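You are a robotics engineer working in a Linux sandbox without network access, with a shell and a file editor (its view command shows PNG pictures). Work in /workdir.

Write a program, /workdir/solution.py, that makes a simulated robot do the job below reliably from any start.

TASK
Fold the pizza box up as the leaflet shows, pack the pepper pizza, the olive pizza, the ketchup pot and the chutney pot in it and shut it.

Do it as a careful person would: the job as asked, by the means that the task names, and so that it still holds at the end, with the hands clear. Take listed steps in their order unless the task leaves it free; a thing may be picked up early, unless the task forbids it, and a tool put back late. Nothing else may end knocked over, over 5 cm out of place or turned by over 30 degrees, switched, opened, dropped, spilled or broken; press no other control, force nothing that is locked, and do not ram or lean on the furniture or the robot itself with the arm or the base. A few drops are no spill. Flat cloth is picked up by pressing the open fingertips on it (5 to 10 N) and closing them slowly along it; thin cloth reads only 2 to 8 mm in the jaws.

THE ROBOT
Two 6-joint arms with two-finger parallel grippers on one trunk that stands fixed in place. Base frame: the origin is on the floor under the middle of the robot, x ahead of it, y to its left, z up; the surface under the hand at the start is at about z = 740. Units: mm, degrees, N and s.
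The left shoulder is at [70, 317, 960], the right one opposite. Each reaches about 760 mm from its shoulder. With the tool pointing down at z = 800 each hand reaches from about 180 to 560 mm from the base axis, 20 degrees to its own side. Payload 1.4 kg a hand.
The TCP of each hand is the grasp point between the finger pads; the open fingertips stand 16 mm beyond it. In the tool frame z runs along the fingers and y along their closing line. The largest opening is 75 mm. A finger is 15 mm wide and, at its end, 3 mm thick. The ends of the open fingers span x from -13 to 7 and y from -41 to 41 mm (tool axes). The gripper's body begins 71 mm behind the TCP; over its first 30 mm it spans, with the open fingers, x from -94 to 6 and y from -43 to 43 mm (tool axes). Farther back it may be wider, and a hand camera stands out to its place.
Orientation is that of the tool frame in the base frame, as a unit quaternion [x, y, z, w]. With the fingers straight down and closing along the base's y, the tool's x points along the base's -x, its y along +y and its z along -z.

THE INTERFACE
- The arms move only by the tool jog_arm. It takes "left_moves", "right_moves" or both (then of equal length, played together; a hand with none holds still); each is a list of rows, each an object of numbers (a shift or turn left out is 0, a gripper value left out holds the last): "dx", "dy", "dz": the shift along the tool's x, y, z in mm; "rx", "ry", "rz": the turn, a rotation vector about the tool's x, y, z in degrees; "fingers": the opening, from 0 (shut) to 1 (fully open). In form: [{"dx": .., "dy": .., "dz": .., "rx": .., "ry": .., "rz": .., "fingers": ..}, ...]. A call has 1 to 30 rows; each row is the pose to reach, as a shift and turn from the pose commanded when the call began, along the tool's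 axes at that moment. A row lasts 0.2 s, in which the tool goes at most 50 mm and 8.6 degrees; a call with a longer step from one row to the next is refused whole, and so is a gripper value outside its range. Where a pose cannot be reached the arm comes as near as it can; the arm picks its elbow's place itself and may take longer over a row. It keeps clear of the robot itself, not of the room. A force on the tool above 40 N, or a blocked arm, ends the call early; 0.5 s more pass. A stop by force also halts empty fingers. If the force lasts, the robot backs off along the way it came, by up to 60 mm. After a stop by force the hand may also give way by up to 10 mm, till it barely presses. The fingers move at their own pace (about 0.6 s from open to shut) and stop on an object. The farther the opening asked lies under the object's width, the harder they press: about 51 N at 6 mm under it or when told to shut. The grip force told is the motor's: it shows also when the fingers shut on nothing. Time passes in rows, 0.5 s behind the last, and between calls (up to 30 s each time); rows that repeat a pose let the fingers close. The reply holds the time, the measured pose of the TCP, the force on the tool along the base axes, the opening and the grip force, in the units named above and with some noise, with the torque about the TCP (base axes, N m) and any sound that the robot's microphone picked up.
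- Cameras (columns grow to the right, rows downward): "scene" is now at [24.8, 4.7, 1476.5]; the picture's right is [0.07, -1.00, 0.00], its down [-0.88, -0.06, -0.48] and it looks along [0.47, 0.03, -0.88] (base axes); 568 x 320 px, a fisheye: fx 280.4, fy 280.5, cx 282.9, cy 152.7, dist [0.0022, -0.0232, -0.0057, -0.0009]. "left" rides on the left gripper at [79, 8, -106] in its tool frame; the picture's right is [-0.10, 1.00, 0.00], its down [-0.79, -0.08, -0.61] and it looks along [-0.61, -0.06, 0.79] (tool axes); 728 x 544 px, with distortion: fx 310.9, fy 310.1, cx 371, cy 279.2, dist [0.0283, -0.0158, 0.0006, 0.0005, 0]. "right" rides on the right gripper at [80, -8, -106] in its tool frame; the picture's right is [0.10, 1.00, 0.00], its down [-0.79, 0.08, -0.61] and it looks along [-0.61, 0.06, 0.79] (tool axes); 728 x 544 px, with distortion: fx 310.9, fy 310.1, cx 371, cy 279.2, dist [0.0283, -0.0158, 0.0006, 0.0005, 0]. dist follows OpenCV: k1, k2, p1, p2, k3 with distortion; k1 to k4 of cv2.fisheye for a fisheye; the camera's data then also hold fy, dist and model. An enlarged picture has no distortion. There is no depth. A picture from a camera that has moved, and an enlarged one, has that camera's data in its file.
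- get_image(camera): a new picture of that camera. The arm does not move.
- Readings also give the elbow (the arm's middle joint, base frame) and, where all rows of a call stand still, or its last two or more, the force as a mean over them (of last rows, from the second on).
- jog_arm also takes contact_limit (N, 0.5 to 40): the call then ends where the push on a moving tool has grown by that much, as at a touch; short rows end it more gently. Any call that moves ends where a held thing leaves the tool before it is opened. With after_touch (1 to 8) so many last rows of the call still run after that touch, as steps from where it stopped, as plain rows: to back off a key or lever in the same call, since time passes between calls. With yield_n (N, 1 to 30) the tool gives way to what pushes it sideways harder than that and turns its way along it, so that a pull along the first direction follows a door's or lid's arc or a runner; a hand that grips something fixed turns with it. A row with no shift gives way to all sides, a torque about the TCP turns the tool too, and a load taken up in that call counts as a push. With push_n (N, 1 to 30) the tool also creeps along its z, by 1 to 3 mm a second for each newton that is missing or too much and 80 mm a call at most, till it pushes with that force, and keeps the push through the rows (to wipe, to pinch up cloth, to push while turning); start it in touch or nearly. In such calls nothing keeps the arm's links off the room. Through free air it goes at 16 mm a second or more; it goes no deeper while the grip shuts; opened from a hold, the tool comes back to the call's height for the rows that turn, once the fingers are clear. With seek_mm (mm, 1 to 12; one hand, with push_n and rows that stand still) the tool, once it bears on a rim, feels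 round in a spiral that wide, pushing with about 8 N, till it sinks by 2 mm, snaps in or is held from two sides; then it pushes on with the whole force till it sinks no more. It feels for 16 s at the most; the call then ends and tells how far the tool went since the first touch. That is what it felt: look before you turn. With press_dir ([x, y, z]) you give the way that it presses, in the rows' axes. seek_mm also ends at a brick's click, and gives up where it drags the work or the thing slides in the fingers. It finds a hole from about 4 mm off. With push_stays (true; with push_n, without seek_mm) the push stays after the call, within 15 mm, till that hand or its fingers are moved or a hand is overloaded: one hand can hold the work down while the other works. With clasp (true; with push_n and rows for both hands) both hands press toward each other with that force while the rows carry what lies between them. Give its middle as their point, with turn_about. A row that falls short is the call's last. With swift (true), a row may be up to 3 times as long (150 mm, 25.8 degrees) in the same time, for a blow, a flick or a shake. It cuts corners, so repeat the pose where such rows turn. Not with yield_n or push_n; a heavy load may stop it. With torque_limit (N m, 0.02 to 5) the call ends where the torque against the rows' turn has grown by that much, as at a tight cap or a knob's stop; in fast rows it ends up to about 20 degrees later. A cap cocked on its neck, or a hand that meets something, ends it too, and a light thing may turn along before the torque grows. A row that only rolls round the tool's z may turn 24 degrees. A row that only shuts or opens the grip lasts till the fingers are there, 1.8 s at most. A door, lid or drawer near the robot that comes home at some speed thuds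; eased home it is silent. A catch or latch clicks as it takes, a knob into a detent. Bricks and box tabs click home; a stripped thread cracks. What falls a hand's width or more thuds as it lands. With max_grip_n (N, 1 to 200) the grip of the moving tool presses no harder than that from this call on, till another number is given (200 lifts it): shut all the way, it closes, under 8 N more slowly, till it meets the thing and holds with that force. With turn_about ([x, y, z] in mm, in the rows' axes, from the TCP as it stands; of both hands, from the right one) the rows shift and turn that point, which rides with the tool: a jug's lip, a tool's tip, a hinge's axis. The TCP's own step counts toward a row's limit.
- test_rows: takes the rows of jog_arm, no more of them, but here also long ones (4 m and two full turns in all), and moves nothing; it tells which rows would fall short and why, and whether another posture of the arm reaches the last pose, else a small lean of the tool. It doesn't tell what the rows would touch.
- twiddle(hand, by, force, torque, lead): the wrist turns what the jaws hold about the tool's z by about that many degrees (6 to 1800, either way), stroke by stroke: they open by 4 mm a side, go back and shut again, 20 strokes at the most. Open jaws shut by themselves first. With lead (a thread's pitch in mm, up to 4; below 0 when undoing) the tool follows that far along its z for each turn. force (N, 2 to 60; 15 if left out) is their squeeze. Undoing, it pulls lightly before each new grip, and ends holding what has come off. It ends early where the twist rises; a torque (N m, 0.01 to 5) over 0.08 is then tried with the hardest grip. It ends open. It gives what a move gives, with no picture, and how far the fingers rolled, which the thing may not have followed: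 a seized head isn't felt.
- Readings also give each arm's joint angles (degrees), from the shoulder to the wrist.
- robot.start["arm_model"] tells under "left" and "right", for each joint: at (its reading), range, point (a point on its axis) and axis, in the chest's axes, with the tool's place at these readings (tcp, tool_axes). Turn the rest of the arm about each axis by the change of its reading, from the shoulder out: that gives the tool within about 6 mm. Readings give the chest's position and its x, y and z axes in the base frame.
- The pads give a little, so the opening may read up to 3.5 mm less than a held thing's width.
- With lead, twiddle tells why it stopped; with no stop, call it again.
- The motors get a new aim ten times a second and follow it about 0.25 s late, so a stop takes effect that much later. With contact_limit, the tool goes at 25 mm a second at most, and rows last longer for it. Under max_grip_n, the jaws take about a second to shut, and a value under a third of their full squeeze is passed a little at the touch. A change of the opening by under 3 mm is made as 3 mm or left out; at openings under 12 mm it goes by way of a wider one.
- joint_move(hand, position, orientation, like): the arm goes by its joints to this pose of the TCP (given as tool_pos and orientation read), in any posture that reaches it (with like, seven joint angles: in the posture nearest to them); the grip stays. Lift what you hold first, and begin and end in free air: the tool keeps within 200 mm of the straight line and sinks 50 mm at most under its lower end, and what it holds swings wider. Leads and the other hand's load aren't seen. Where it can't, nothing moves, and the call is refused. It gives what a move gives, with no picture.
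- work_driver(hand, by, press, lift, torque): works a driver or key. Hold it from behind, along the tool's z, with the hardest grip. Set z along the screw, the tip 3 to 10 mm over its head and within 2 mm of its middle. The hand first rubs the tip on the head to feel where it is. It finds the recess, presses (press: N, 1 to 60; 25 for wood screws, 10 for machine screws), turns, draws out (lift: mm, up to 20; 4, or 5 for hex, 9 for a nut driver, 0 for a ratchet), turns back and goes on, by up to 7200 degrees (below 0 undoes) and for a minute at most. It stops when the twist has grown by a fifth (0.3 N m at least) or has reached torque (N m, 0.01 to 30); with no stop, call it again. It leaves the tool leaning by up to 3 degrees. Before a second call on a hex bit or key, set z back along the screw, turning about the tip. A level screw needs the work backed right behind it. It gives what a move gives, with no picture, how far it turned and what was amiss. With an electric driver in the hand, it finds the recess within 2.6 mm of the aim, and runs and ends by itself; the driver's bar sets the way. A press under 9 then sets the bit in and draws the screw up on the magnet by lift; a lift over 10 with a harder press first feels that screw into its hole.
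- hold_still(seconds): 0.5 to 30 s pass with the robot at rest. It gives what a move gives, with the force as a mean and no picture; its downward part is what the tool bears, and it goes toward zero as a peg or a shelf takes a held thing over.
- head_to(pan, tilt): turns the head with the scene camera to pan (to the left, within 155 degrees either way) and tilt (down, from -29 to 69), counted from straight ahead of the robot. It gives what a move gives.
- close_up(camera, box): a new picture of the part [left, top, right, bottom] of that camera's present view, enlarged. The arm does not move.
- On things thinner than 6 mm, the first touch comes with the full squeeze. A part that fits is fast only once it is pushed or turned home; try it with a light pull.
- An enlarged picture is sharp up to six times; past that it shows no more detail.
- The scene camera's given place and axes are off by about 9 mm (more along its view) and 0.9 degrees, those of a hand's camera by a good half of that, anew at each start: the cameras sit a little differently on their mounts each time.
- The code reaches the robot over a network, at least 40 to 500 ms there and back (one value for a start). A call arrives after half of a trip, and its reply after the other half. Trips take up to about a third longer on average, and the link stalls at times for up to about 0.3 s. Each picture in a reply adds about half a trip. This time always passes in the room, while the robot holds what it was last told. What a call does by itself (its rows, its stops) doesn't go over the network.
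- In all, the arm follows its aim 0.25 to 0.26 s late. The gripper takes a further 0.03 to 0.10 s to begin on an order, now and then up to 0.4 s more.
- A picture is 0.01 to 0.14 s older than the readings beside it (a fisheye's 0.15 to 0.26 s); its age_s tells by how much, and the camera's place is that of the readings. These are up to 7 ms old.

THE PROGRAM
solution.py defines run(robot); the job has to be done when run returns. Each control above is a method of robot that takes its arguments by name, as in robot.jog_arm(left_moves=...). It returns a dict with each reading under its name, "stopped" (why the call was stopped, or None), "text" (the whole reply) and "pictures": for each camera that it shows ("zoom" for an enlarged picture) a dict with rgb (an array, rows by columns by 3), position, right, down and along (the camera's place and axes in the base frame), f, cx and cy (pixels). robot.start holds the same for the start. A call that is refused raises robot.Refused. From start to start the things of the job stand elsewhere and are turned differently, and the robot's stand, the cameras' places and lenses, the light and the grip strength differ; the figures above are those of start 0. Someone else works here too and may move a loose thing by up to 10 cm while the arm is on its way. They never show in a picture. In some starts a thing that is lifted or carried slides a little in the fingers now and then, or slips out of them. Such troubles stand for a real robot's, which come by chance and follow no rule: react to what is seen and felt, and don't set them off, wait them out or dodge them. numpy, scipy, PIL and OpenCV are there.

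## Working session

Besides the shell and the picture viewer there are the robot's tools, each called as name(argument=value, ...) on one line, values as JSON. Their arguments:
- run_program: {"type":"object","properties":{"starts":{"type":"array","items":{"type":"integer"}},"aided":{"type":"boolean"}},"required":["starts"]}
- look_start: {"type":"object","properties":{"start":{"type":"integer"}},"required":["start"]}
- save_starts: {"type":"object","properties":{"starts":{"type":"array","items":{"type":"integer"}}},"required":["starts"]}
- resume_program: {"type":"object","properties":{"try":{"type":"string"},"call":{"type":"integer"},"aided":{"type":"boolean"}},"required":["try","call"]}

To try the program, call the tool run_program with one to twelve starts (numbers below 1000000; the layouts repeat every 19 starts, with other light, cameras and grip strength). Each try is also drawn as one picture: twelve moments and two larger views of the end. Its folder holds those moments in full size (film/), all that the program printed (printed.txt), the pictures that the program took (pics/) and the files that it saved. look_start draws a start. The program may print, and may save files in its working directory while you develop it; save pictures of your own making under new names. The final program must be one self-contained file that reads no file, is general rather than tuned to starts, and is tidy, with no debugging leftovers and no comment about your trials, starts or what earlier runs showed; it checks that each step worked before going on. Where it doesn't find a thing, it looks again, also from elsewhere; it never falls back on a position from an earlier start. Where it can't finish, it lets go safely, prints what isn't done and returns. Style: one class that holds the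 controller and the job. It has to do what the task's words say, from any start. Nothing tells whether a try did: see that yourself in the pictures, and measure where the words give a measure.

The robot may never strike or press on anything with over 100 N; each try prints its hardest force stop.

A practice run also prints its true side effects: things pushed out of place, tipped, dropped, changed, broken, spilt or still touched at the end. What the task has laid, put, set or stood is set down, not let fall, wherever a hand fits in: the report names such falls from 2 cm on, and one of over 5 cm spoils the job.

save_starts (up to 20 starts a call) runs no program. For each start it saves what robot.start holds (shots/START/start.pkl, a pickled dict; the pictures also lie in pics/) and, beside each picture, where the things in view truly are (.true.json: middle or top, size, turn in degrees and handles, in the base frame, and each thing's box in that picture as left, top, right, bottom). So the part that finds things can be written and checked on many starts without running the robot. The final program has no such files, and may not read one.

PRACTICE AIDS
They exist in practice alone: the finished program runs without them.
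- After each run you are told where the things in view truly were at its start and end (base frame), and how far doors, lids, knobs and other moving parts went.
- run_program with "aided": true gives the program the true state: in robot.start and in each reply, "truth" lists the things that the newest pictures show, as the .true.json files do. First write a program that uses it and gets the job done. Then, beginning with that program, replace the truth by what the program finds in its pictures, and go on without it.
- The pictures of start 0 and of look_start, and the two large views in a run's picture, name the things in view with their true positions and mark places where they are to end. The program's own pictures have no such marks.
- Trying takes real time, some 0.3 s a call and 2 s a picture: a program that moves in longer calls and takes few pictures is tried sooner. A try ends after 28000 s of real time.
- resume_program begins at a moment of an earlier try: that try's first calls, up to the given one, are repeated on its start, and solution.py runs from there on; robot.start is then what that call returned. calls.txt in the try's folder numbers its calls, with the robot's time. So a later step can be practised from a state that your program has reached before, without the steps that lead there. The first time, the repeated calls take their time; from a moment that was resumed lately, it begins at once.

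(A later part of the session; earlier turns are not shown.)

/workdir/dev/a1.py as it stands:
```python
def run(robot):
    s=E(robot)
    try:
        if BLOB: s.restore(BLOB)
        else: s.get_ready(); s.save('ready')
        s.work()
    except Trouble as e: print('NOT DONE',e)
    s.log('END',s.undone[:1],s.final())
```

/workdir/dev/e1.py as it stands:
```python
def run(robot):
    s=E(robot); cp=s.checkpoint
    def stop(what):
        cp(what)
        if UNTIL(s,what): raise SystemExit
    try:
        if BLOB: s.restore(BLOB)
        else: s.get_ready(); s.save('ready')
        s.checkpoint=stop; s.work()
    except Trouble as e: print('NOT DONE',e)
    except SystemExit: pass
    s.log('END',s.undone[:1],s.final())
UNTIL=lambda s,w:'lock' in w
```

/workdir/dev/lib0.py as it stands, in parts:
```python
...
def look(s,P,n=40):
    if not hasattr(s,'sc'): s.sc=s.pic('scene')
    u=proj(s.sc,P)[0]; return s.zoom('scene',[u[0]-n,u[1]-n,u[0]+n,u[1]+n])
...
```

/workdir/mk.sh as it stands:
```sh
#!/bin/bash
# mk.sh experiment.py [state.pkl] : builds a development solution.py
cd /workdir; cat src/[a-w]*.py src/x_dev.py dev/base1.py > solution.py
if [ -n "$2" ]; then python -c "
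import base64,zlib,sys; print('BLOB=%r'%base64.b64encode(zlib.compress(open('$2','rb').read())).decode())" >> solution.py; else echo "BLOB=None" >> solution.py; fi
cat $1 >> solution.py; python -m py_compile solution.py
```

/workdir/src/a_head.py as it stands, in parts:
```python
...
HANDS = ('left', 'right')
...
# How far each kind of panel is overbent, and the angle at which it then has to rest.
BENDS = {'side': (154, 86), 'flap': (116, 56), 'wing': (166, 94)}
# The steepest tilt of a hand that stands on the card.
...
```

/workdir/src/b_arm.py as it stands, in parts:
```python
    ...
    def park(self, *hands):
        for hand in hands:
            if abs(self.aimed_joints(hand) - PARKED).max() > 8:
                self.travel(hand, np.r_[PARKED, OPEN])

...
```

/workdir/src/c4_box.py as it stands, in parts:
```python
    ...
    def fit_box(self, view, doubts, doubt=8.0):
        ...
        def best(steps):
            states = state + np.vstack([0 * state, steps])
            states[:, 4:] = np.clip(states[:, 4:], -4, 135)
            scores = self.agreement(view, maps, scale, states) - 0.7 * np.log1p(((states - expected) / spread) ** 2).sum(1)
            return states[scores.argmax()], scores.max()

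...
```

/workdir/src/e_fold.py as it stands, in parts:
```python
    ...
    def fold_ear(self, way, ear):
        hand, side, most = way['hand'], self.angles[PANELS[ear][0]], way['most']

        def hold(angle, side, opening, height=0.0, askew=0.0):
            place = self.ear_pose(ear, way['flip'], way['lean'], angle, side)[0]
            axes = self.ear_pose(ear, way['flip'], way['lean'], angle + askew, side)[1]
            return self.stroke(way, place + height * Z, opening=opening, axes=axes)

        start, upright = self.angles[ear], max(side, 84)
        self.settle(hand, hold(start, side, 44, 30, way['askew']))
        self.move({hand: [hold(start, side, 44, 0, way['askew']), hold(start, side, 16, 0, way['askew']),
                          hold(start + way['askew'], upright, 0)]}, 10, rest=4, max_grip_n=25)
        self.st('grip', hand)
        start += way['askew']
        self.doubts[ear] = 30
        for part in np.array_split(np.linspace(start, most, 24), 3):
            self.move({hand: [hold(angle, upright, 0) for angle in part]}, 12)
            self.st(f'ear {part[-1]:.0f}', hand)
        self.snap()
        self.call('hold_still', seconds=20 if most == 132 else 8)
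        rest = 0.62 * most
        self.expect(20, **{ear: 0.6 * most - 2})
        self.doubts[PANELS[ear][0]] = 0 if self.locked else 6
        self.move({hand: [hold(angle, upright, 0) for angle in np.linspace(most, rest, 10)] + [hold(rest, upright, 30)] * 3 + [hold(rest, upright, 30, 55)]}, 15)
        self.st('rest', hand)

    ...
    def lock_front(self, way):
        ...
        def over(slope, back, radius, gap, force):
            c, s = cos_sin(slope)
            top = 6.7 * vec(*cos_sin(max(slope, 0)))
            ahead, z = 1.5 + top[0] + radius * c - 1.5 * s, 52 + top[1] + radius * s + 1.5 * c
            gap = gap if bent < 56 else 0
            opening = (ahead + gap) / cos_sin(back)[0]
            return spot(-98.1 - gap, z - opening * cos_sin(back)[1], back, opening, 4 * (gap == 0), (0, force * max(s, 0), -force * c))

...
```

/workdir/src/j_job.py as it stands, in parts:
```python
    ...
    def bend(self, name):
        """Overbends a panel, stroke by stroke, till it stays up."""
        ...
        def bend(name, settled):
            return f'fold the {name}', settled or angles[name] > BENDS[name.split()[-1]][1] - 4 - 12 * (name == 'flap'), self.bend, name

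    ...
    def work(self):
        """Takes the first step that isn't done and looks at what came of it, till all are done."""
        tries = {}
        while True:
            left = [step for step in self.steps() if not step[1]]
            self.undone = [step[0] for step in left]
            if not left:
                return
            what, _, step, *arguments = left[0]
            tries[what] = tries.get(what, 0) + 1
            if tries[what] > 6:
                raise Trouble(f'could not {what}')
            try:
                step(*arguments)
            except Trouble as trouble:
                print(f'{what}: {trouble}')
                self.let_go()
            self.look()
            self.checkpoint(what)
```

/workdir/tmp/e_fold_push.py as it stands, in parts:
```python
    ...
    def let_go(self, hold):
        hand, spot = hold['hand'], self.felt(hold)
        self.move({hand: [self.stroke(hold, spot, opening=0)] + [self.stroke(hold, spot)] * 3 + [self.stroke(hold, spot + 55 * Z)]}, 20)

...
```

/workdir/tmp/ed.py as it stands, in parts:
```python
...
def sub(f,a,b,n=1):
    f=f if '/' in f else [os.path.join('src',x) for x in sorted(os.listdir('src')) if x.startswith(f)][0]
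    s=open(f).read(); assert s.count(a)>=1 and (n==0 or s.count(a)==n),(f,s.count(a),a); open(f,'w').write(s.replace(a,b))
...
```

```bash
cd /workdir; tmp/g 070_start12 0 2000 . 150; tmp/g 066_start12 60 150 'squeeze|to 1[0-9][0-9]|dwell|rest' 150; diff src_ctx10/f_straddle.py src/f_straddle.py | head -40; grep BENDS src_ctx1[01]/a_head.py
```

```text
262 plan lock the front wall 0.96 l{'x': 20, 'lean': -13, 'flip': -1} r{'spot': [0.0, 48.0, 3.0]} box [348.4 -7 160.3]
270 hold r [0.2 48.2 0.1] F [-1.3 8.2 22.8] w 0.0 g 0.2 box[350 -6 160]
280 edge l [24.7 -196.1 1.8] F [-0.8 -11.5 -1.2] w 75.0 g 0.6 box[350 -5 160]
281 up 17 l [27.8 -169.5 38.6] F [-1.9 -3.3 -4.4] w 75.0 g 0.6 FW=22 WT=11 IW=10 box[350 -5 160]
282 lift 45 l [26.7 -146 60.1] F [-4.9 -4.2 -2.5] w 75.0 g 0.5 LS=83 FW=46 WT=7 LFE=80 IW=6 box[350 -5 160]
283 lift 76 l [26 -110 74.9] F [-7 -3.6 -0.9] w 75.0 g 0.1 RFE=88 LS=81 FW=77 LFE=87 box[350 -5 160]
284 rest l [20.2 -193.4 115.4] F [-0.8 -1 -3.2] w 74.8 g 0.0 RFE=85 FW=36 WT=1 LFE=78 IW=1 box[350 -5 160]
289 wall l [17.2 -103 72.6] F [-6.5 -4.1 -3 ] w 14.7 g 0.0 RFE=89 FW=86 LFE=89 box[350 -4 160]
290 over 90 l [18.3 -96 74.8] F [-6.6 -6.6 -3.6] w 14.5 g 0.0 FW=90 WT=5 LFE=91 box[350 -4 160]
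291 over 75 l [20.6 -86.1 78 ] F [-2.5 -6.5 2.3] w 20.0 g 0.1 RFE=112 RS=84 WT=13 LFE=100 IW=9 box[350 -4 160]
292 over 60 l [20.8 -81.8 77.1] F [0.5 -6.1 5.8] w 25.5 g 0.1 RFE=126 FW=93 WT=18 LFE=105 IW=11 box[350 -4 160]
293 over 45 l [20.9 -76.8 74.5] F [0.6 -3.9 7.5] w 34.3 g 1.0 RFE=128 LS=80 WT=27 LFE=107 box[350 -4 160]
294 over 30 l [20.5 -71.8 69.8] F [0.2 -4.3 8.4] w 42.5 g 0.7 RFE=126 WT=40 box[350 -4 160]
295 over 15 l [20.4 -67.4 63.6] F [0.6 -6.6 6 ] w 46.4 g 0.6 WT=55 box[350 -4 160]
296 over 0 l [21 -65.5 58 ] F [0.9 -11.9 17.9] w 46.2 g 0.1 RFE=122 LS=82 WT=58 LFE=110 IW=21 box[350 -4 160]
297 over -20 l [23.2 -63.8 51.2] F [2.4 -17.1 31.3] w 39.4 g 0.0 RFE=116 RS=83 WT=55 IW=33 box[350 -4 160]
298 STOPPED  3 (left hand): the force on the tool passed its limit at 43 N (the readings are from after the stop)
309 LOOKED lock the front wall RBE=-12 RFE=85 RS=84 LBE=-11 LS=84 FW=53 WT=32 LFE=83 IW=14 box[350 -5 160]
309 END ['lock the front wall'] RBE=-12 RFE=85 RS=84 LBE=-11 LS=84 FW=53 WT=32 LFE=83 IW=14 box[350 -5 160]
63 rest r [88.5 -58.3 27.8] F [-0.2 1.3 -3.3] w 75.0 g 0.0 RS=22 box[364 -83 133]
70 squeeze12 a22 d22 h19 t-2 w69 r [80.1 -59.8 -1.3] F [0.9 4.9 22.8] w 69.3 g 9.8 box[363 -82 133]
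75 to 112 t38 w32 r [85.1 -62.1 -1.2] F [10.1 4.9 24.9] w 42.0 g 13.5 RS=68 box[370 -92 132]
78 rest r [81.5 -62.6 20.3] F [0.7 -1 -3.6] w 75.0 g 0.1 RS=37 box[372 -95 131]
88 squeeze12 a37 d29 h30 t-2 w69 r [77 -65.6 -1.9] F [-1.2 4.9 24.2] w 62.9 g 4.1 RS=44 box[371 -94 131]
92 to 113 t35 w35 r [72.8 -65.5 -2.2] F [2.5 3 27.9] w 35.6 g 0.0 RS=110 box[371 -94 131]
93 to 137 t44 w20 r [73.5 -65.3 -1.8] F [1.3 4.1 25.2] w 18.3 g 2.1 RBE=-2 RFE=-2 RS=136 box[371 -94 131]
94 to 146 t46 w17 r [75.6 -65.5 -1.6] F [2.6 5.1 24.2] w 15.8 g 4.0 RBE=-7 RFE=-7 RS=138 box[371 -94 131]
95 dwell r [75.7 -65.6 -1.5] F [3.2 6.1 23 ] w 15.6 g 3.6 box[371 -94 131]
97 rest r [76.9 -69 28.1] F [-0.5 0.6 -3.1] w 74.8 g 0.1 RBE=-0 RFE=-0 RS=82 box[371 -94 131]
109 squeeze12 a82 d46 h22 t24 w69 r [56.5 -57.7 -1.2] F [-0.6 -1.9 25.2] w 59.2 g 0.0 RS=94 box[371 -93 131]
110 to 103 t32 w55 r [53.6 -57.8 -2.1] F [0.9 3.3 28.2] w 52.1 g 0.1 RS=106 box[371 -93 131]
111 to 127 t41 w38 r [56.3 -56.9 -1.8] F [-2.1 -3.1 27.5] w 34.5 g 0.0 RS=131 box[371 -93 131]
112 to 152 t44 w23 r [60 -57.1 -0.9] F [0.5 -1 21.6] w 22.4 g 7.3 RBE=-16 RFE=-16 RS=143 box[371 -93 131]
114 to 156 t45 w20 r [64.2 -57.1 -1 ] F [-0.7 -4.2 21.6] w 19.4 g 7.8 box[371 -93 131]
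115 dwell r [64.1 -57.2 -1.6] F [1.4 -0.2 22.2] w 18.5 g 4.1 RBE=-26 RFE=-26 RS=145 box[371 -93 131]
117 rest r [64.1 -57.1 18.5] F [-1.7 -3.6 -3.5] w 74.8 g 0.1 RBE=-12 RFE=-12 RS=86 box[371 -94 131]
130 squeeze22 a0 d19 h0 t-2 w69 r [-84.5 59 -1.1] F [-2.7 -1.6 26.6] w 67.3 g 20.4 box[372 -95 131]
136 rest r [-84 55.2 23.5] F [0 -6.2 -2.9] w 74.6 g 0.0 LS=24 box[372 -94 131]
146 squeeze12 a24 d23 h20 t-2 w69 r [-80.1 59.4 -0.9] F [2.7 5.2 22.6] w 66.4 g 14.1 box[372 -94 131]
8,10c8
<         for shift, lean, flip in itertools.product(shifts, (-30, -15, 0, 15, 30), (1, -1)):
<             if name.endswith('wall') and (lean > 0 or shift != -flip * (30 + 0.7 * lean)):
<                 continue
---
>         for shift, lean, flip in itertools.product(shifts, (-26, -13, 0, 13), (1, -1)):
13,14c11,12
<             axes = [self.tool_axes(push, -tilt, lean, flip) for tilt in (0, 0, 20, TILT, TILT)]
<             options.append(self.option(axes, [near + 65 * Z, near, near, near, far], OPEN, flip, (lean / 45) ** 2,
---
>             axes = [self.tool_axes(push, -tilt, lean, flip) for tilt in (0, 0, 20, TILT + 9 * (name != 'flap'), TILT)]
>             options.append(self.option(axes, [near + 65 * Z, near, near, near, far], OPEN, flip, (lean / 25) ** 2,
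16c14,15
<         return options
---
>         family = [other for other in self.angles if name in (other, PANELS[other][0])]
>         return self.clear_of_card(options, self.angles, family + [other for other in PANELS if self.lies_flat(other, self.angles)]) or options
23,25d21
<         if name.endswith('wall'):
<             shifts = (-30, -19.5, -9, 9, 19.5, 30)
<             return (vec(0, -149, CARD / 2), Y, 50, shifts) if name == 'inner wall' else (vec(0, -96.6, CARD / 2), Y, 55, shifts)
68,70c64,66
<         squeeze = np.interp(angle, [4, 20], [19, 12])
<         self.move({hand: [pose(foot, tilt, opening, 28, lift, opening - 8)]}, 6, rest=3, max_grip_n=squeeze)
<         self.st(f'squeeze d{foothold:.0f} h{depth:.0f} t{tilt:.0f} w{opening:.0f}', hand, flip); self.st('   B', hand, -flip)
---
>         squeeze = np.interp(angle, [4, 20], [20, 12])
>         self.move({hand: [pose(foot, tilt, opening, 26, lift, opening - 8)]}, 6, rest=3, max_grip_n=squeeze)
>         self.st(f'squeeze{squeeze:.0f} a{angle:.0f} d{foothold:.0f} h{depth:.0f} t{tilt:.0f} w{opening:.0f}', hand, flip)
72,73c68,69
<         reached = angle
<         while reached < goal:
---
>         reached, steep, held = angle, 0.0, True
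>         while reached < goal and held:
75c71
<             for _ in range(7 if reached < 8 else 3):
---
>             for _ in range(4 if reached < 8 else 3):
80c76
src_ctx10/a_head.py:BENDS = {'side': (150, 85), 'wall': (172, 85), 'flap': (116, 56), 'wing': (166, 94)}
src_ctx11/a_head.py:BENDS = {'side': (150, 85), 'wall': (172, 85), 'flap': (116, 56), 'wing': (166, 94)}
```

```bash
cd /workdir; tmp/g 069_start12 283 2000 . 150; tmp/g 066_start12 345 422 'wall|tilted|over|down|pinch|eased|STOP|rest' 150; tmp/g 066_start16 380 540 'squeeze|to [0-9]|rest|LOOK' 130 | head -50
```

```text
283 rest l [18.1 -193.8 115.9] F [-0.3 -1.4 -3 ] w 74.8 g 0.1 RFE=85 FW=36 WT=1 LFE=78 IW=1 box[350 -6 160]
291 wall l [20.1 -100.9 85.4] F [-5.6 -3.5 -2.2] w 14.7 g 0.2 RFE=89 FW=87 WT=4 LFE=89 box[350 -5 160]
292 over 90 l [21.8 -92.9 90.2] F [-1.5 -3.1 -2.8] w 14.7 g 0.0 FW=90 LFE=91 IW=4 box[350 -5 160]
293 over 75 l [23.9 -83.4 91.3] F [0.1 -3.5 2.6] w 25.5 g 0.0 RFE=94 WT=12 IW=10 box[350 -5 160]
294 over 60 l [24.6 -74.4 90.2] F [1 -4.1 6.8] w 36.3 g 0.4 RFE=100 RS=85 WT=19 LFE=94 IW=13 box[350 -5 160]
295 over 45 l [23.9 -65.3 85 ] F [2.8 -1.6 6.5] w 47.5 g 0.3 RFE=104 WT=32 LFE=96 box[350 -5 160]
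297 over 33 l [23.9 -60.1 80 ] F [0.1 -2 6.2] w 54.3 g 1.4 WT=40 box[350 -5 160]
298 over 18 l [23.7 -54.4 69.6] F [0.1 -0.4 2.2] w 54.6 g 1.1 WT=44 LFE=98 IW=27 box[350 -5 160]
299 over 0 l [23.6 -55 53.9] F [-3.6 -1.5 4.2] w 50.6 g 1.0 RFE=101 WT=39 LFE=96 IW=57 box[350 -5 160]
301 over -20 l [24.1 -56.6 43.8] F [0.2 -4.5 9.1] w 40.9 g 1.2 RFE=96 LS=83 LFE=94 IW=73 box[350 -5 160]
302 STOPPED  2 (left hand): the held thing left the tool
303 over -35 l [23.6 -59.2 35.4] F [3.1 -7 9.4] w 37.4 g 2.5 RFE=93 IW=89 box[350 -5 160]
304 STOPPED  3 (left hand): the held thing left the tool
305 over -50 l [23.5 -64 28 ] F [-0.9 -6.6 10.6] w 32.3 g 3.8 LS=85 LFE=92 IW=101 box[350 -5 160]
306 over -60 l [23.1 -66.7 22.9] F [3.7 -6.6 13.3] w 29.3 g 5.5 RFE=92 IW=106 box[350 -5 160]
307 STOPPED  1 (left hand): the held thing left the tool
309 pinch l [20.3 -92 13.8] F [5.5 -0.2 3.9] w 8.4 g 50.9 RS=88 LS=88 WT=57 LFE=90 IW=122 box[348 -11 160]
310 eased l [20.3 -93.8 14.1] F [-4.8 2.5 1.8] w 9.7 g 6.4 IW=120 box[348 -11 160]
311 dragged l [20.9 -93.7 10.5] F [2.9 -0.9 10.2] w 9.2 g 5.8 WT=60 box[348 -11 160]
313 pinch l [23.4 -89.6 8.6] F [-5 2.8 0 ] w 8.8 g 27.8 RFE=90 box[344 -13 160]
314 eased l [23.6 -93.5 8.5] F [-5.3 3.1 0.3] w 8.6 g 27.9 box[346 -10 160]
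315 dragged l [24.6 -93.6 6.9] F [-0.3 0.2 12.3] w 8.6 g 28.1 box[346 -9 160] tilt1
317 pinch l [21.5 -87.8 6 ] F [-4.2 2.9 -0.2] w 8.6 g 35.7 BW=-2 WT=58 box[346 -15 160] tilt1
318 eased l [21.5 -92.6 6 ] F [-2.9 1.7 0.6] w 8.6 g 35.1 box[347 -12 160] tilt1
319 dragged l [22.7 -93 4.6] F [-3.9 2 8.8] w 8.6 g 35.8 box[347 -11 160] tilt1
320 rest l [24.9 -122.1 71 ] F [-2.9 0.7 -16.8] w 43.3 g 23.5 BW=8 RBE=-9 FW=82 WT=26 IW=102 box[355 23 160] tilt15
325 LOOKED lock the front wall RBE=-9 RFE=85 RS=87 LBE=-11 LS=87 FW=52 WT=30 LFE=85 IW=71 box[348 1 160]
325 END ['lock the front wall'] RBE=-9 RFE=85 RS=87 LBE=-11 LS=87 FW=52 WT=30 LFE=85 IW=71 box[348 1 160]
349 rest l [-3 -137 90] F [-1 0.6 -3.6] w 40.3 g 0.0 BW=0 FW=12 WT=76 IW=7 box[351 -11 161]
360 wall l [0.3 -96.7 46.9] F [-6.1 -4.1 -1.5] w 75.0 g 0.4 RFE=95 LS=82 FW=87 WT=73 LFE=104 box[351 -11 161]
361 tilted l [0.7 -99.2 47.2] F [2.2 -1.8 1.2] w 75.0 g 0.3 RFE=90 FW=84 LFE=98 box[351 -11 161]
363 STOPPED  22 (left hand): the force on the tool passed its limit at 42 N (the readings are from after the stop)
374 LOOKED lock the front wall RBE=-12 RFE=85 RS=87 LBE=-11 LS=86 FW=51 WT=88 LFE=84 IW=7 box[350 -12 161]
374 place lock the front wall 2.37 1.66 [368.5 7 161.3] box [348.5 -13 161.3]
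374 slide lock the front wall 0.0 8 r{'spot': [-103.4, 55.0, 30.8], 'side': 'left'} box [348.5 -13 161.3]
390 plan lock the front wall 0.59 l{'x': 20, 'lean': -15, 'flip': -1} r{'spot': [-55.0, 70.0, 3.0]} box [369.4 8.2 160.3]
406 wall l [18.3 -93.5 42.1] F [2.6 -6.6 -5 ] w 75.0 g 0.0 RFE=102 FW=91 WT=75 LFE=104 box[371 9 160] tilt1
407 tilted l [20.3 -99.2 43 ] F [1.6 -3.1 1.4] w 75.0 g 0.6 RFE=91 FW=86 LFE=91 box[371 9 160]
409 STOPPED  22 (left hand): the held thing left the tool
410 down l [19 -93.3 18.7] F [-1.3 -3.2 8.5] w 29.0 g 3.8 RS=91 LS=91 FW=90 WT=99 IW=49 box[370 8 161]
411 STOPPED  1 (left hand): the held thing left the tool
413 pinch l [18 -93.8 15.5] F [7.2 -3.5 6.7] w 18.5 g 38.8 FW=89 WT=84 LFE=90 IW=81 box[370 8 161]
415 pinch l [17 -88.9 11.2] F [-6.7 2.6 2.2] w 8.6 g 51.0 RS=88 LS=89 WT=73 IW=107 box[368 2 161]
416 eased l [16.9 -92.5 10.5] F [-5.1 3.3 -0.5] w 9.5 g 5.8 WT=80 IW=100 box[368 3 161]
417 rest l [15.2 -107 76.9] F [-0.6 -0.5 -3.6] w 39.8 g 0.0 IW=98 box[368 3 161]
422 LOOKED lock the front wall RBE=-12 RFE=90 RS=89 LBE=-11 LS=89 FW=90 WT=81 LFE=90 IW=98 box[368 3 161]
386 squeeze13 a16 d21 h14 t-2 w69 r [21.9 -128.6 0.2] F [-0.1 -0.2 27.1] w 69.6 g 16.0 box[336 -183 135]
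387 to 30 t7 w68 r [21.9 -126 -0.2] F [-0.1 -1.9 26.7] w 68.1 g 7.4 WT=17 IW=14 box[336 -183 135]
388 to 46 t18 w65 r [22 -129.9 -0.1] F [0.2 -4.9 18.3] w 58.9 g 7.5 WT=24 IW=22 box[336 -183 135]
389 to 63 t30 w61 r [22.1 -129.8 -0.8] F [0.2 -7.5 14.4] w 55.7 g 0.3 WT=33 IW=27 box[336 -183 135]
390 to 76 t38 w57 r [21.6 -127.8 -1.3] F [1.3 -6.4 13.6] w 51.9 g 0.1 WT=31 IW=24 box[329 -191 135]
392 rest r [20.8 -128.8 26.7] F [-0.2 -0.2 -4.9] w 75.1 g 0.1 WT=14 IW=10 box[323 -195 136]
401 squeeze12 a24 d24 h20 t-2 w69 r [20.9 -126.5 0.7] F [0.2 -1.2 27.1] w 62.1 g 6.2 WT=11 IW=8 box[317 -200 136]
402 to 39 t7 w61 r [20.6 -124.9 0 ] F [0 -2.6 25.7] w 58.9 g 10.1 WT=17 IW=15 box[317 -200 136]
403 to 56 t18 w59 r [20.4 -124 -0.4] F [-0.2 -4 21.7] w 55.1 g 7.9 WT=24 IW=21 box[317 -200 136]
404 to 74 t30 w55 r [19.9 -123.3 -0.7] F [1 -6.4 14.7] w 52.5 g 2.7 WT=32 IW=26 box[316 -201 136]
405 to 94 t38 w47 r [19.7 -122 -0.2] F [1.3 -4.1 15.1] w 46.4 g 6.7 IW=30 box[310 -208 136]
406 to 116 t38 w30 r [19 -124.2 0.6] F [3.4 -7.2 17.2] w 42.9 g 12.5 WT=30 IW=36 box[310 -208 136]
408 rest r [19.7 -124.4 27.2] F [0.1 -0.5 -5.8] w 75.1 g 0.1 WT=11 IW=14 box[304 -213 136]
413 LOOKED fold the inner wall RS=85 RBE=-8 RFE=84 WT=11 LS=87 IW=14 LBE=-12 LFE=84 box[304 -213 136]
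420 squeeze12 a25 d24 h21 t-2 w69 r [21.3 -126 1.1] F [-0.2 0.1 27.1] w 69.6 g 14.4 box[305 -213 136]
421 to 40 t7 w67 r [21 -123.8 0.2] F [0.3 -1.6 26.9] w 65.5 g 10.4 WT=19 IW=22 box[305 -213 136]
422 to 56 t18 w63 r [21.1 -124.8 -0 ] F [0.7 -4.2 19.8] w 58.0 g 6.2 WT=26 IW=30 box[305 -213 136]
423 to 74 t30 w57 r [20.9 -123.8 -0.5] F [0 -6.4 15.2] w 53.9 g 0.1 WT=36 IW=35 box[304 -213 136]
424 to 94 t38 w47 r [20 -123 -0.3] F [3.8 -5.4 15.3] w 43.8 g 1.7 WT=32 IW=38 box[292 -226 136]
425 to 116 t38 w29 r [20 -125.3 1.9] F [1.5 -4.7 17.3] w 38.6 g 12.1 WT=27 IW=47 box[292 -226 136]
427 rest r [20.4 -125.1 28.6] F [-1.6 -1.2 -5.6] w 74.5 g 0.1 WT=13 IW=21 box[285 -232 136]
438 squeeze12 a33 d27 h27 t-2 w69 r [21.1 -123.1 1.7] F [-0.8 -0.9 24.6] w 67.9 g 11.6 IW=16 box[283 -234 137]
439 to 49 t7 w65 r [20.4 -121.4 0.7] F [0.3 -0.7 23.7] w 62.9 g 9.7 WT=16 IW=27 box[283 -234 137]
440 to 67 t17 w59 r [20.7 -120.4 0.4] F [-1.3 -4.2 19 ] w 57.7 g 0.1 WT=25 IW=33 box[283 -234 137]
441 to 86 t28 w51 r [20.7 -119.8 -0.2] F [0.2 -6.9 14.1] w 49.6 g 0.1 WT=35 IW=44 box[282 -234 136]
442 to 107 t38 w40 r [20.3 -118.1 -0.7] F [1.4 -5.9 13.7] w 36.0 g 0.0 WT=42 IW=61 box[280 -236 136]
443 to 131 t43 w21 r [20.4 -117.7 -1 ] F [1.9 -6.8 12.1] w 19.1 g 0.1 IW=84 box[279 -237 136]
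444 to 148 t47 w15 r [19.6 -115.5 -1 ] F [1.4 -7.1 12.6] w 13.0 g 0.1 WT=46 IW=94 box[277 -240 136]
456 LOOKED fold the inner wall RS=85 RBE=-8 RFE=84 WT=24 LS=87 IW=55 LBE=-12 LFE=84 box[275 -243 136]
469 squeeze12 a79 d44 h23 t22 w69 l [18.5 -104.1 2.9] F [1.8 -0.7 23 ] w 60.0 g 0.2 WT=27 IW=63 box[275 -243 136]
470 to 100 t30 w56 l [18.4 -102.1 1.8] F [2.1 -3.1 27.1] w 56.5 g 0.0 WT=30 IW=69 box[275 -243 136]
471 to 122 t36 w39 l [15.9 -102.6 3 ] F [1.6 -1.8 24.9] w 40.3 g 0.1 WT=36 IW=86 box[275 -243 136]
472 to 147 t43 w25 l [12.6 -104.4 4.5] F [1.8 -0 24.2] w 22.0 g 0.1 WT=46 IW=109 box[275 -243 136]
473 to 156 t46 w19 l [12.6 -104.5 4.5] F [1.8 0.4 23.4] w 17.1 g 0.1 WT=45 IW=118 box[275 -243 136]
476 rest l [10.2 -101.1 30 ] F [1.5 -0.9 -4.1] w 74.5 g 0.1 WT=25 IW=70 box[274 -246 136]
481 LOOKED fold the inner wall RS=85 RBE=-8 RFE=84 WT=25 LS=87 IW=70 LBE=-12 LFE=84 box[274 -246 136]
513 rest l [0.5 -140.6 88.8] F [-0.7 -0.6 -3.1] w 40.3 g 0.1 BW=0 FW=13 IW=60 box[376 -149 144]
539 LOOKED lock the front wall RS=84 RBE=-8 RFE=85 FW=48 WT=25 LS=85 IW=60 LBE=-12 LFE=85 box[375 -150 144]
```

```bash
cd /workdir
cat > tmp/p.py <<'E'
from ed import *
sub('a_head',"'side': (154, 86)","'side': (166, 88)")
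sub('e_fold',"self.angles[ear], max(side, 84)","self.angles[ear], np.clip(side, 84, 88)")
sub('e_fold',"4 * (gap == 0)","2 * (gap == 0)")
sub('c4_box',"-4, 135)","-40, 135)")
sub('j_job',"""                step(*arguments)
            except Trouble as trouble:
                print(f'{what}: {trouble}')
                self.let_go()
            self.look()""","""                step(*arguments)
                self.park(*HANDS)
            except Trouble as trouble:
                print(f'{what}: {trouble}')
                self.let_go()
            self.look()""")
E
cd tmp && python p.py && cd .. && cat src/g_slide.py && ./mk.sh dev/a1.py
```

```text
    # ---------------------------------------------------------------- sliding the box

    def grip_options(self, sides, ys):
        """Ways to take an upright side from above."""
        options = []
        for side, y, lean, flip in itertools.product(sides, ys, (-32, -16, 0, 16, 32), (1, -1)):
            angle, sign = self.angles[side + ' side'], SIDES[side]
            place = self.on_panel(side + ' side', (sign * 131, y, CARD / 2))
            if angle > 55 and self.things_distance(self.in_room(place - sign * 18 * X)) > 4:
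                axes = self.tool_axes(-sign * X, min(90 - angle, 5), lean, flip)
                options.append(self.option(axes, [place + 55 * Z, place], 30, cost=(lean / 60) ** 2, spot=place, side=side))
        skip = [name for name in PANELS if name.endswith('side') or self.lies_flat(name, self.angles) or abs(self.angles[name]) < 20 and name.endswith('ear')]
        return self.clear_of_card(options, self.angles, skip, 4) if options else []

    def drag_options(self):
        """Ways to press both open fingertips on the base of the flat blank."""
        return [self.option(about(2, roll) @ self.tool_axes(Y, 0, lean), [(x, y, 60), (x, y, CARD)], OPEN, cost=1 + (lean / 30) ** 2,
                            spot=vec(x, y, CARD), foot=vec(x, y, 0))
                for x, y, roll, lean in itertools.product((-40, 40), (-40, 50), range(0, 360, 45), (-20, 0, 20))]

    def slide(self, goal):
        """Slides the box over the table toward a new place: by one of its sides, or the flat blank under the fingertips."""
        boxes = self.slide_path(goal)
        options = self.grip_options(SIDES, (-55, 0, 55)) or self.drag_options()
        plans = []
        for hand in HANDS:
            cost, q = self.rate(hand, options, boxes)
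            cost[1:][abs(np.diff(q[:, :, 1, 5], axis=0)) > 90] = np.inf
            total = np.maximum.accumulate(cost) + 2.0 * np.arange(9)[::-1, None]
            total[:2] = np.inf
            last, best = np.unravel_index(total.argmin(), total.shape)
            plans.append((total[last, best], last, dict(options[best], hand=hand)))
        cost, last, way = min(plans, key=lambda plan: plan[0])
        if not np.isfinite(cost):
            raise Trouble('no hand can move the box')
        self.note('slide', cost, last, way)
        hand, place, gripped = way['hand'], way['spot'], 'side' in way
        self.approach(way)
        frames = np.c_[self.resampled(boxes[:last + 1], 16), np.full(16, way['frame'][3])]
        frames[:, :3] += np.linspace(self.box - boxes[0], np.zeros(3), 16)
        if gripped:
            self.settle(hand, self.stroke(way, place + 30 * Z))
            self.move({hand: [self.stroke(way, place), self.stroke(way, place, opening=0)]}, 12, rest=4, max_grip_n=25)
            self.move({hand: [self.stroke(dict(way, frame=frame), place + 3 * Z, opening=0) for frame in frames]}, 14)
        else:
            self.settle(hand, self.stroke(way, place + 10 * Z))
            self.move({hand: [self.stroke(way, place - 3 * Z)]}, 5)
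            place = self.felt(way)
            self.move({hand: [self.stroke(dict(way, frame=frame), place, -10 * Z) for frame in frames]}, 10)
        way['frame'] = frames[-1]
        self.set_box(frames[-1])
        if gripped:
            self.settle(hand, self.stroke(way, place + Z, opening=0))
        self.st('slid', hand)
        self.move({hand: [self.stroke(way, place + Z)] * 3 + [self.stroke(way, place + 55 * Z)]}, 20)

    def shape_points(self, angles):
        """Points on the outlines of all panels, in the box frame."""
        points = np.vstack([shift + np.c_[outline, np.full(len(outline), CARD / 2)] @ axes.T
                            for outline, (axes, shift) in zip(self.outlines, self.panel_frames(angles).values())])
        return points[np.unique(np.round(points / [22, 22, 60]), axis=0, return_index=True)[1]]

    def box_room(self, boxes, angles):
        """How much room the box has at these places: from other things, and from falling off the table."""
        origin, frame = self.box_frame(boxes)
        points = origin[..., None, :] + self.shape_points(angles) @ np.swapaxes(frame, -1, -2)
        borne = origin[..., None, :] + BORNE @ np.swapaxes(frame, -1, -2)
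        near = self.things_distance(points, [name for name in self.things if name not in self.loose_things()])
        return np.minimum(np.minimum(self.room_distance(points + 0.2 * (points - TABLE) * Z), near).min(-1), self.table_room(borne).min(-1))

    def table_room(self, points):
        pose, half = self.table
        return -box_distance((points[..., :2] - pose[:2]) @ about(2, pose[2])[:2, :2], -half, half)

    def slide_map(self):
        """A lattice of places round the box, the room that it has at each, and the fare for the cheapest slide there."""
        steps = np.stack(np.meshgrid(np.arange(-17, 18), np.arange(-17, 18), np.arange(-8, 9), indexing='ij'), -1)
        boxes = self.box + steps * [20, 20, 7.5]
        room = np.array([self.box_room(layer, self.angles) for layer in boxes])
        toll = np.where(room > min(room[17, 17, 8] - 2, -3), np.clip(15 - room, 0, 20) / 60, np.inf)
        strides = np.linalg.norm(steps[16:19, 16:19, 7:10] * [0.08, 0.08, 0.11], axis=-1)
        fares = np.where(steps.any(-1), np.inf, 0)
        for _ in range(45):
            fares = np.minimum(fares, grey_erosion(fares, structure=-strides, mode='nearest') + toll)
        return boxes, room, fares

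    def slide_path(self, goal):
        """Nine places along the cheapest slide toward a goal."""
        boxes, _, fares = self.slide_map()
        index = np.array(np.unravel_index((np.linalg.norm(boxes - goal, axis=-1) + np.where(fares < np.inf, 0, 1e4)).argmin(), fares.shape))
        path = [boxes[tuple(index)]]
        while fares[tuple(index)] > 0:
            around = np.clip(index + np.array(list(itertools.product((-1, 0, 1), repeat=3))), 0, np.subtract(fares.shape, 1))
            index = around[fares[tuple(around.T)].argmin()]
            path.insert(0, boxes[tuple(index)])
        path = np.array(path)
        for _ in range(3):
            path[1:-1] = (path[:-2] + 2 * path[1:-1] + path[2:]) / 4
        return self.resampled(path, 9)

    @staticmethod
    def resampled(path, count):
        return np.transpose([np.interp(np.linspace(0, len(path) - 1, count), np.arange(len(path)), column) for column in path.T])

    def placements(self, *shapes):
        """Places that the box can be slid to, with room for these shapes too, and the fare for each."""
        boxes, room, fares = self.slide_map()
        keep = (fares < np.inf) & ((room > 0) | (fares == 0))
        boxes, room, fares = boxes[keep], room[keep], fares[keep]
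        keep = (self.random.random(len(fares)) < 900 / len(fares)) | (fares == 0)
        boxes, room, fares = boxes[keep], room[keep], fares[keep]
        for angles in shapes:
            keep = self.box_room(boxes, angles) > np.where(fares > 0, 15, 4)
            boxes, room, fares = boxes[keep], room[keep], fares[keep]
        return boxes, fares + (fares > 0) * (1.2 + np.maximum(abs(boxes[:, 1] + 60) - 170, 0) / 100 + np.maximum(16 - room, 0) / 10)
```

```bash
cd /workdir; ./mk.sh dev/e1.py
```

```text
(no output)
```

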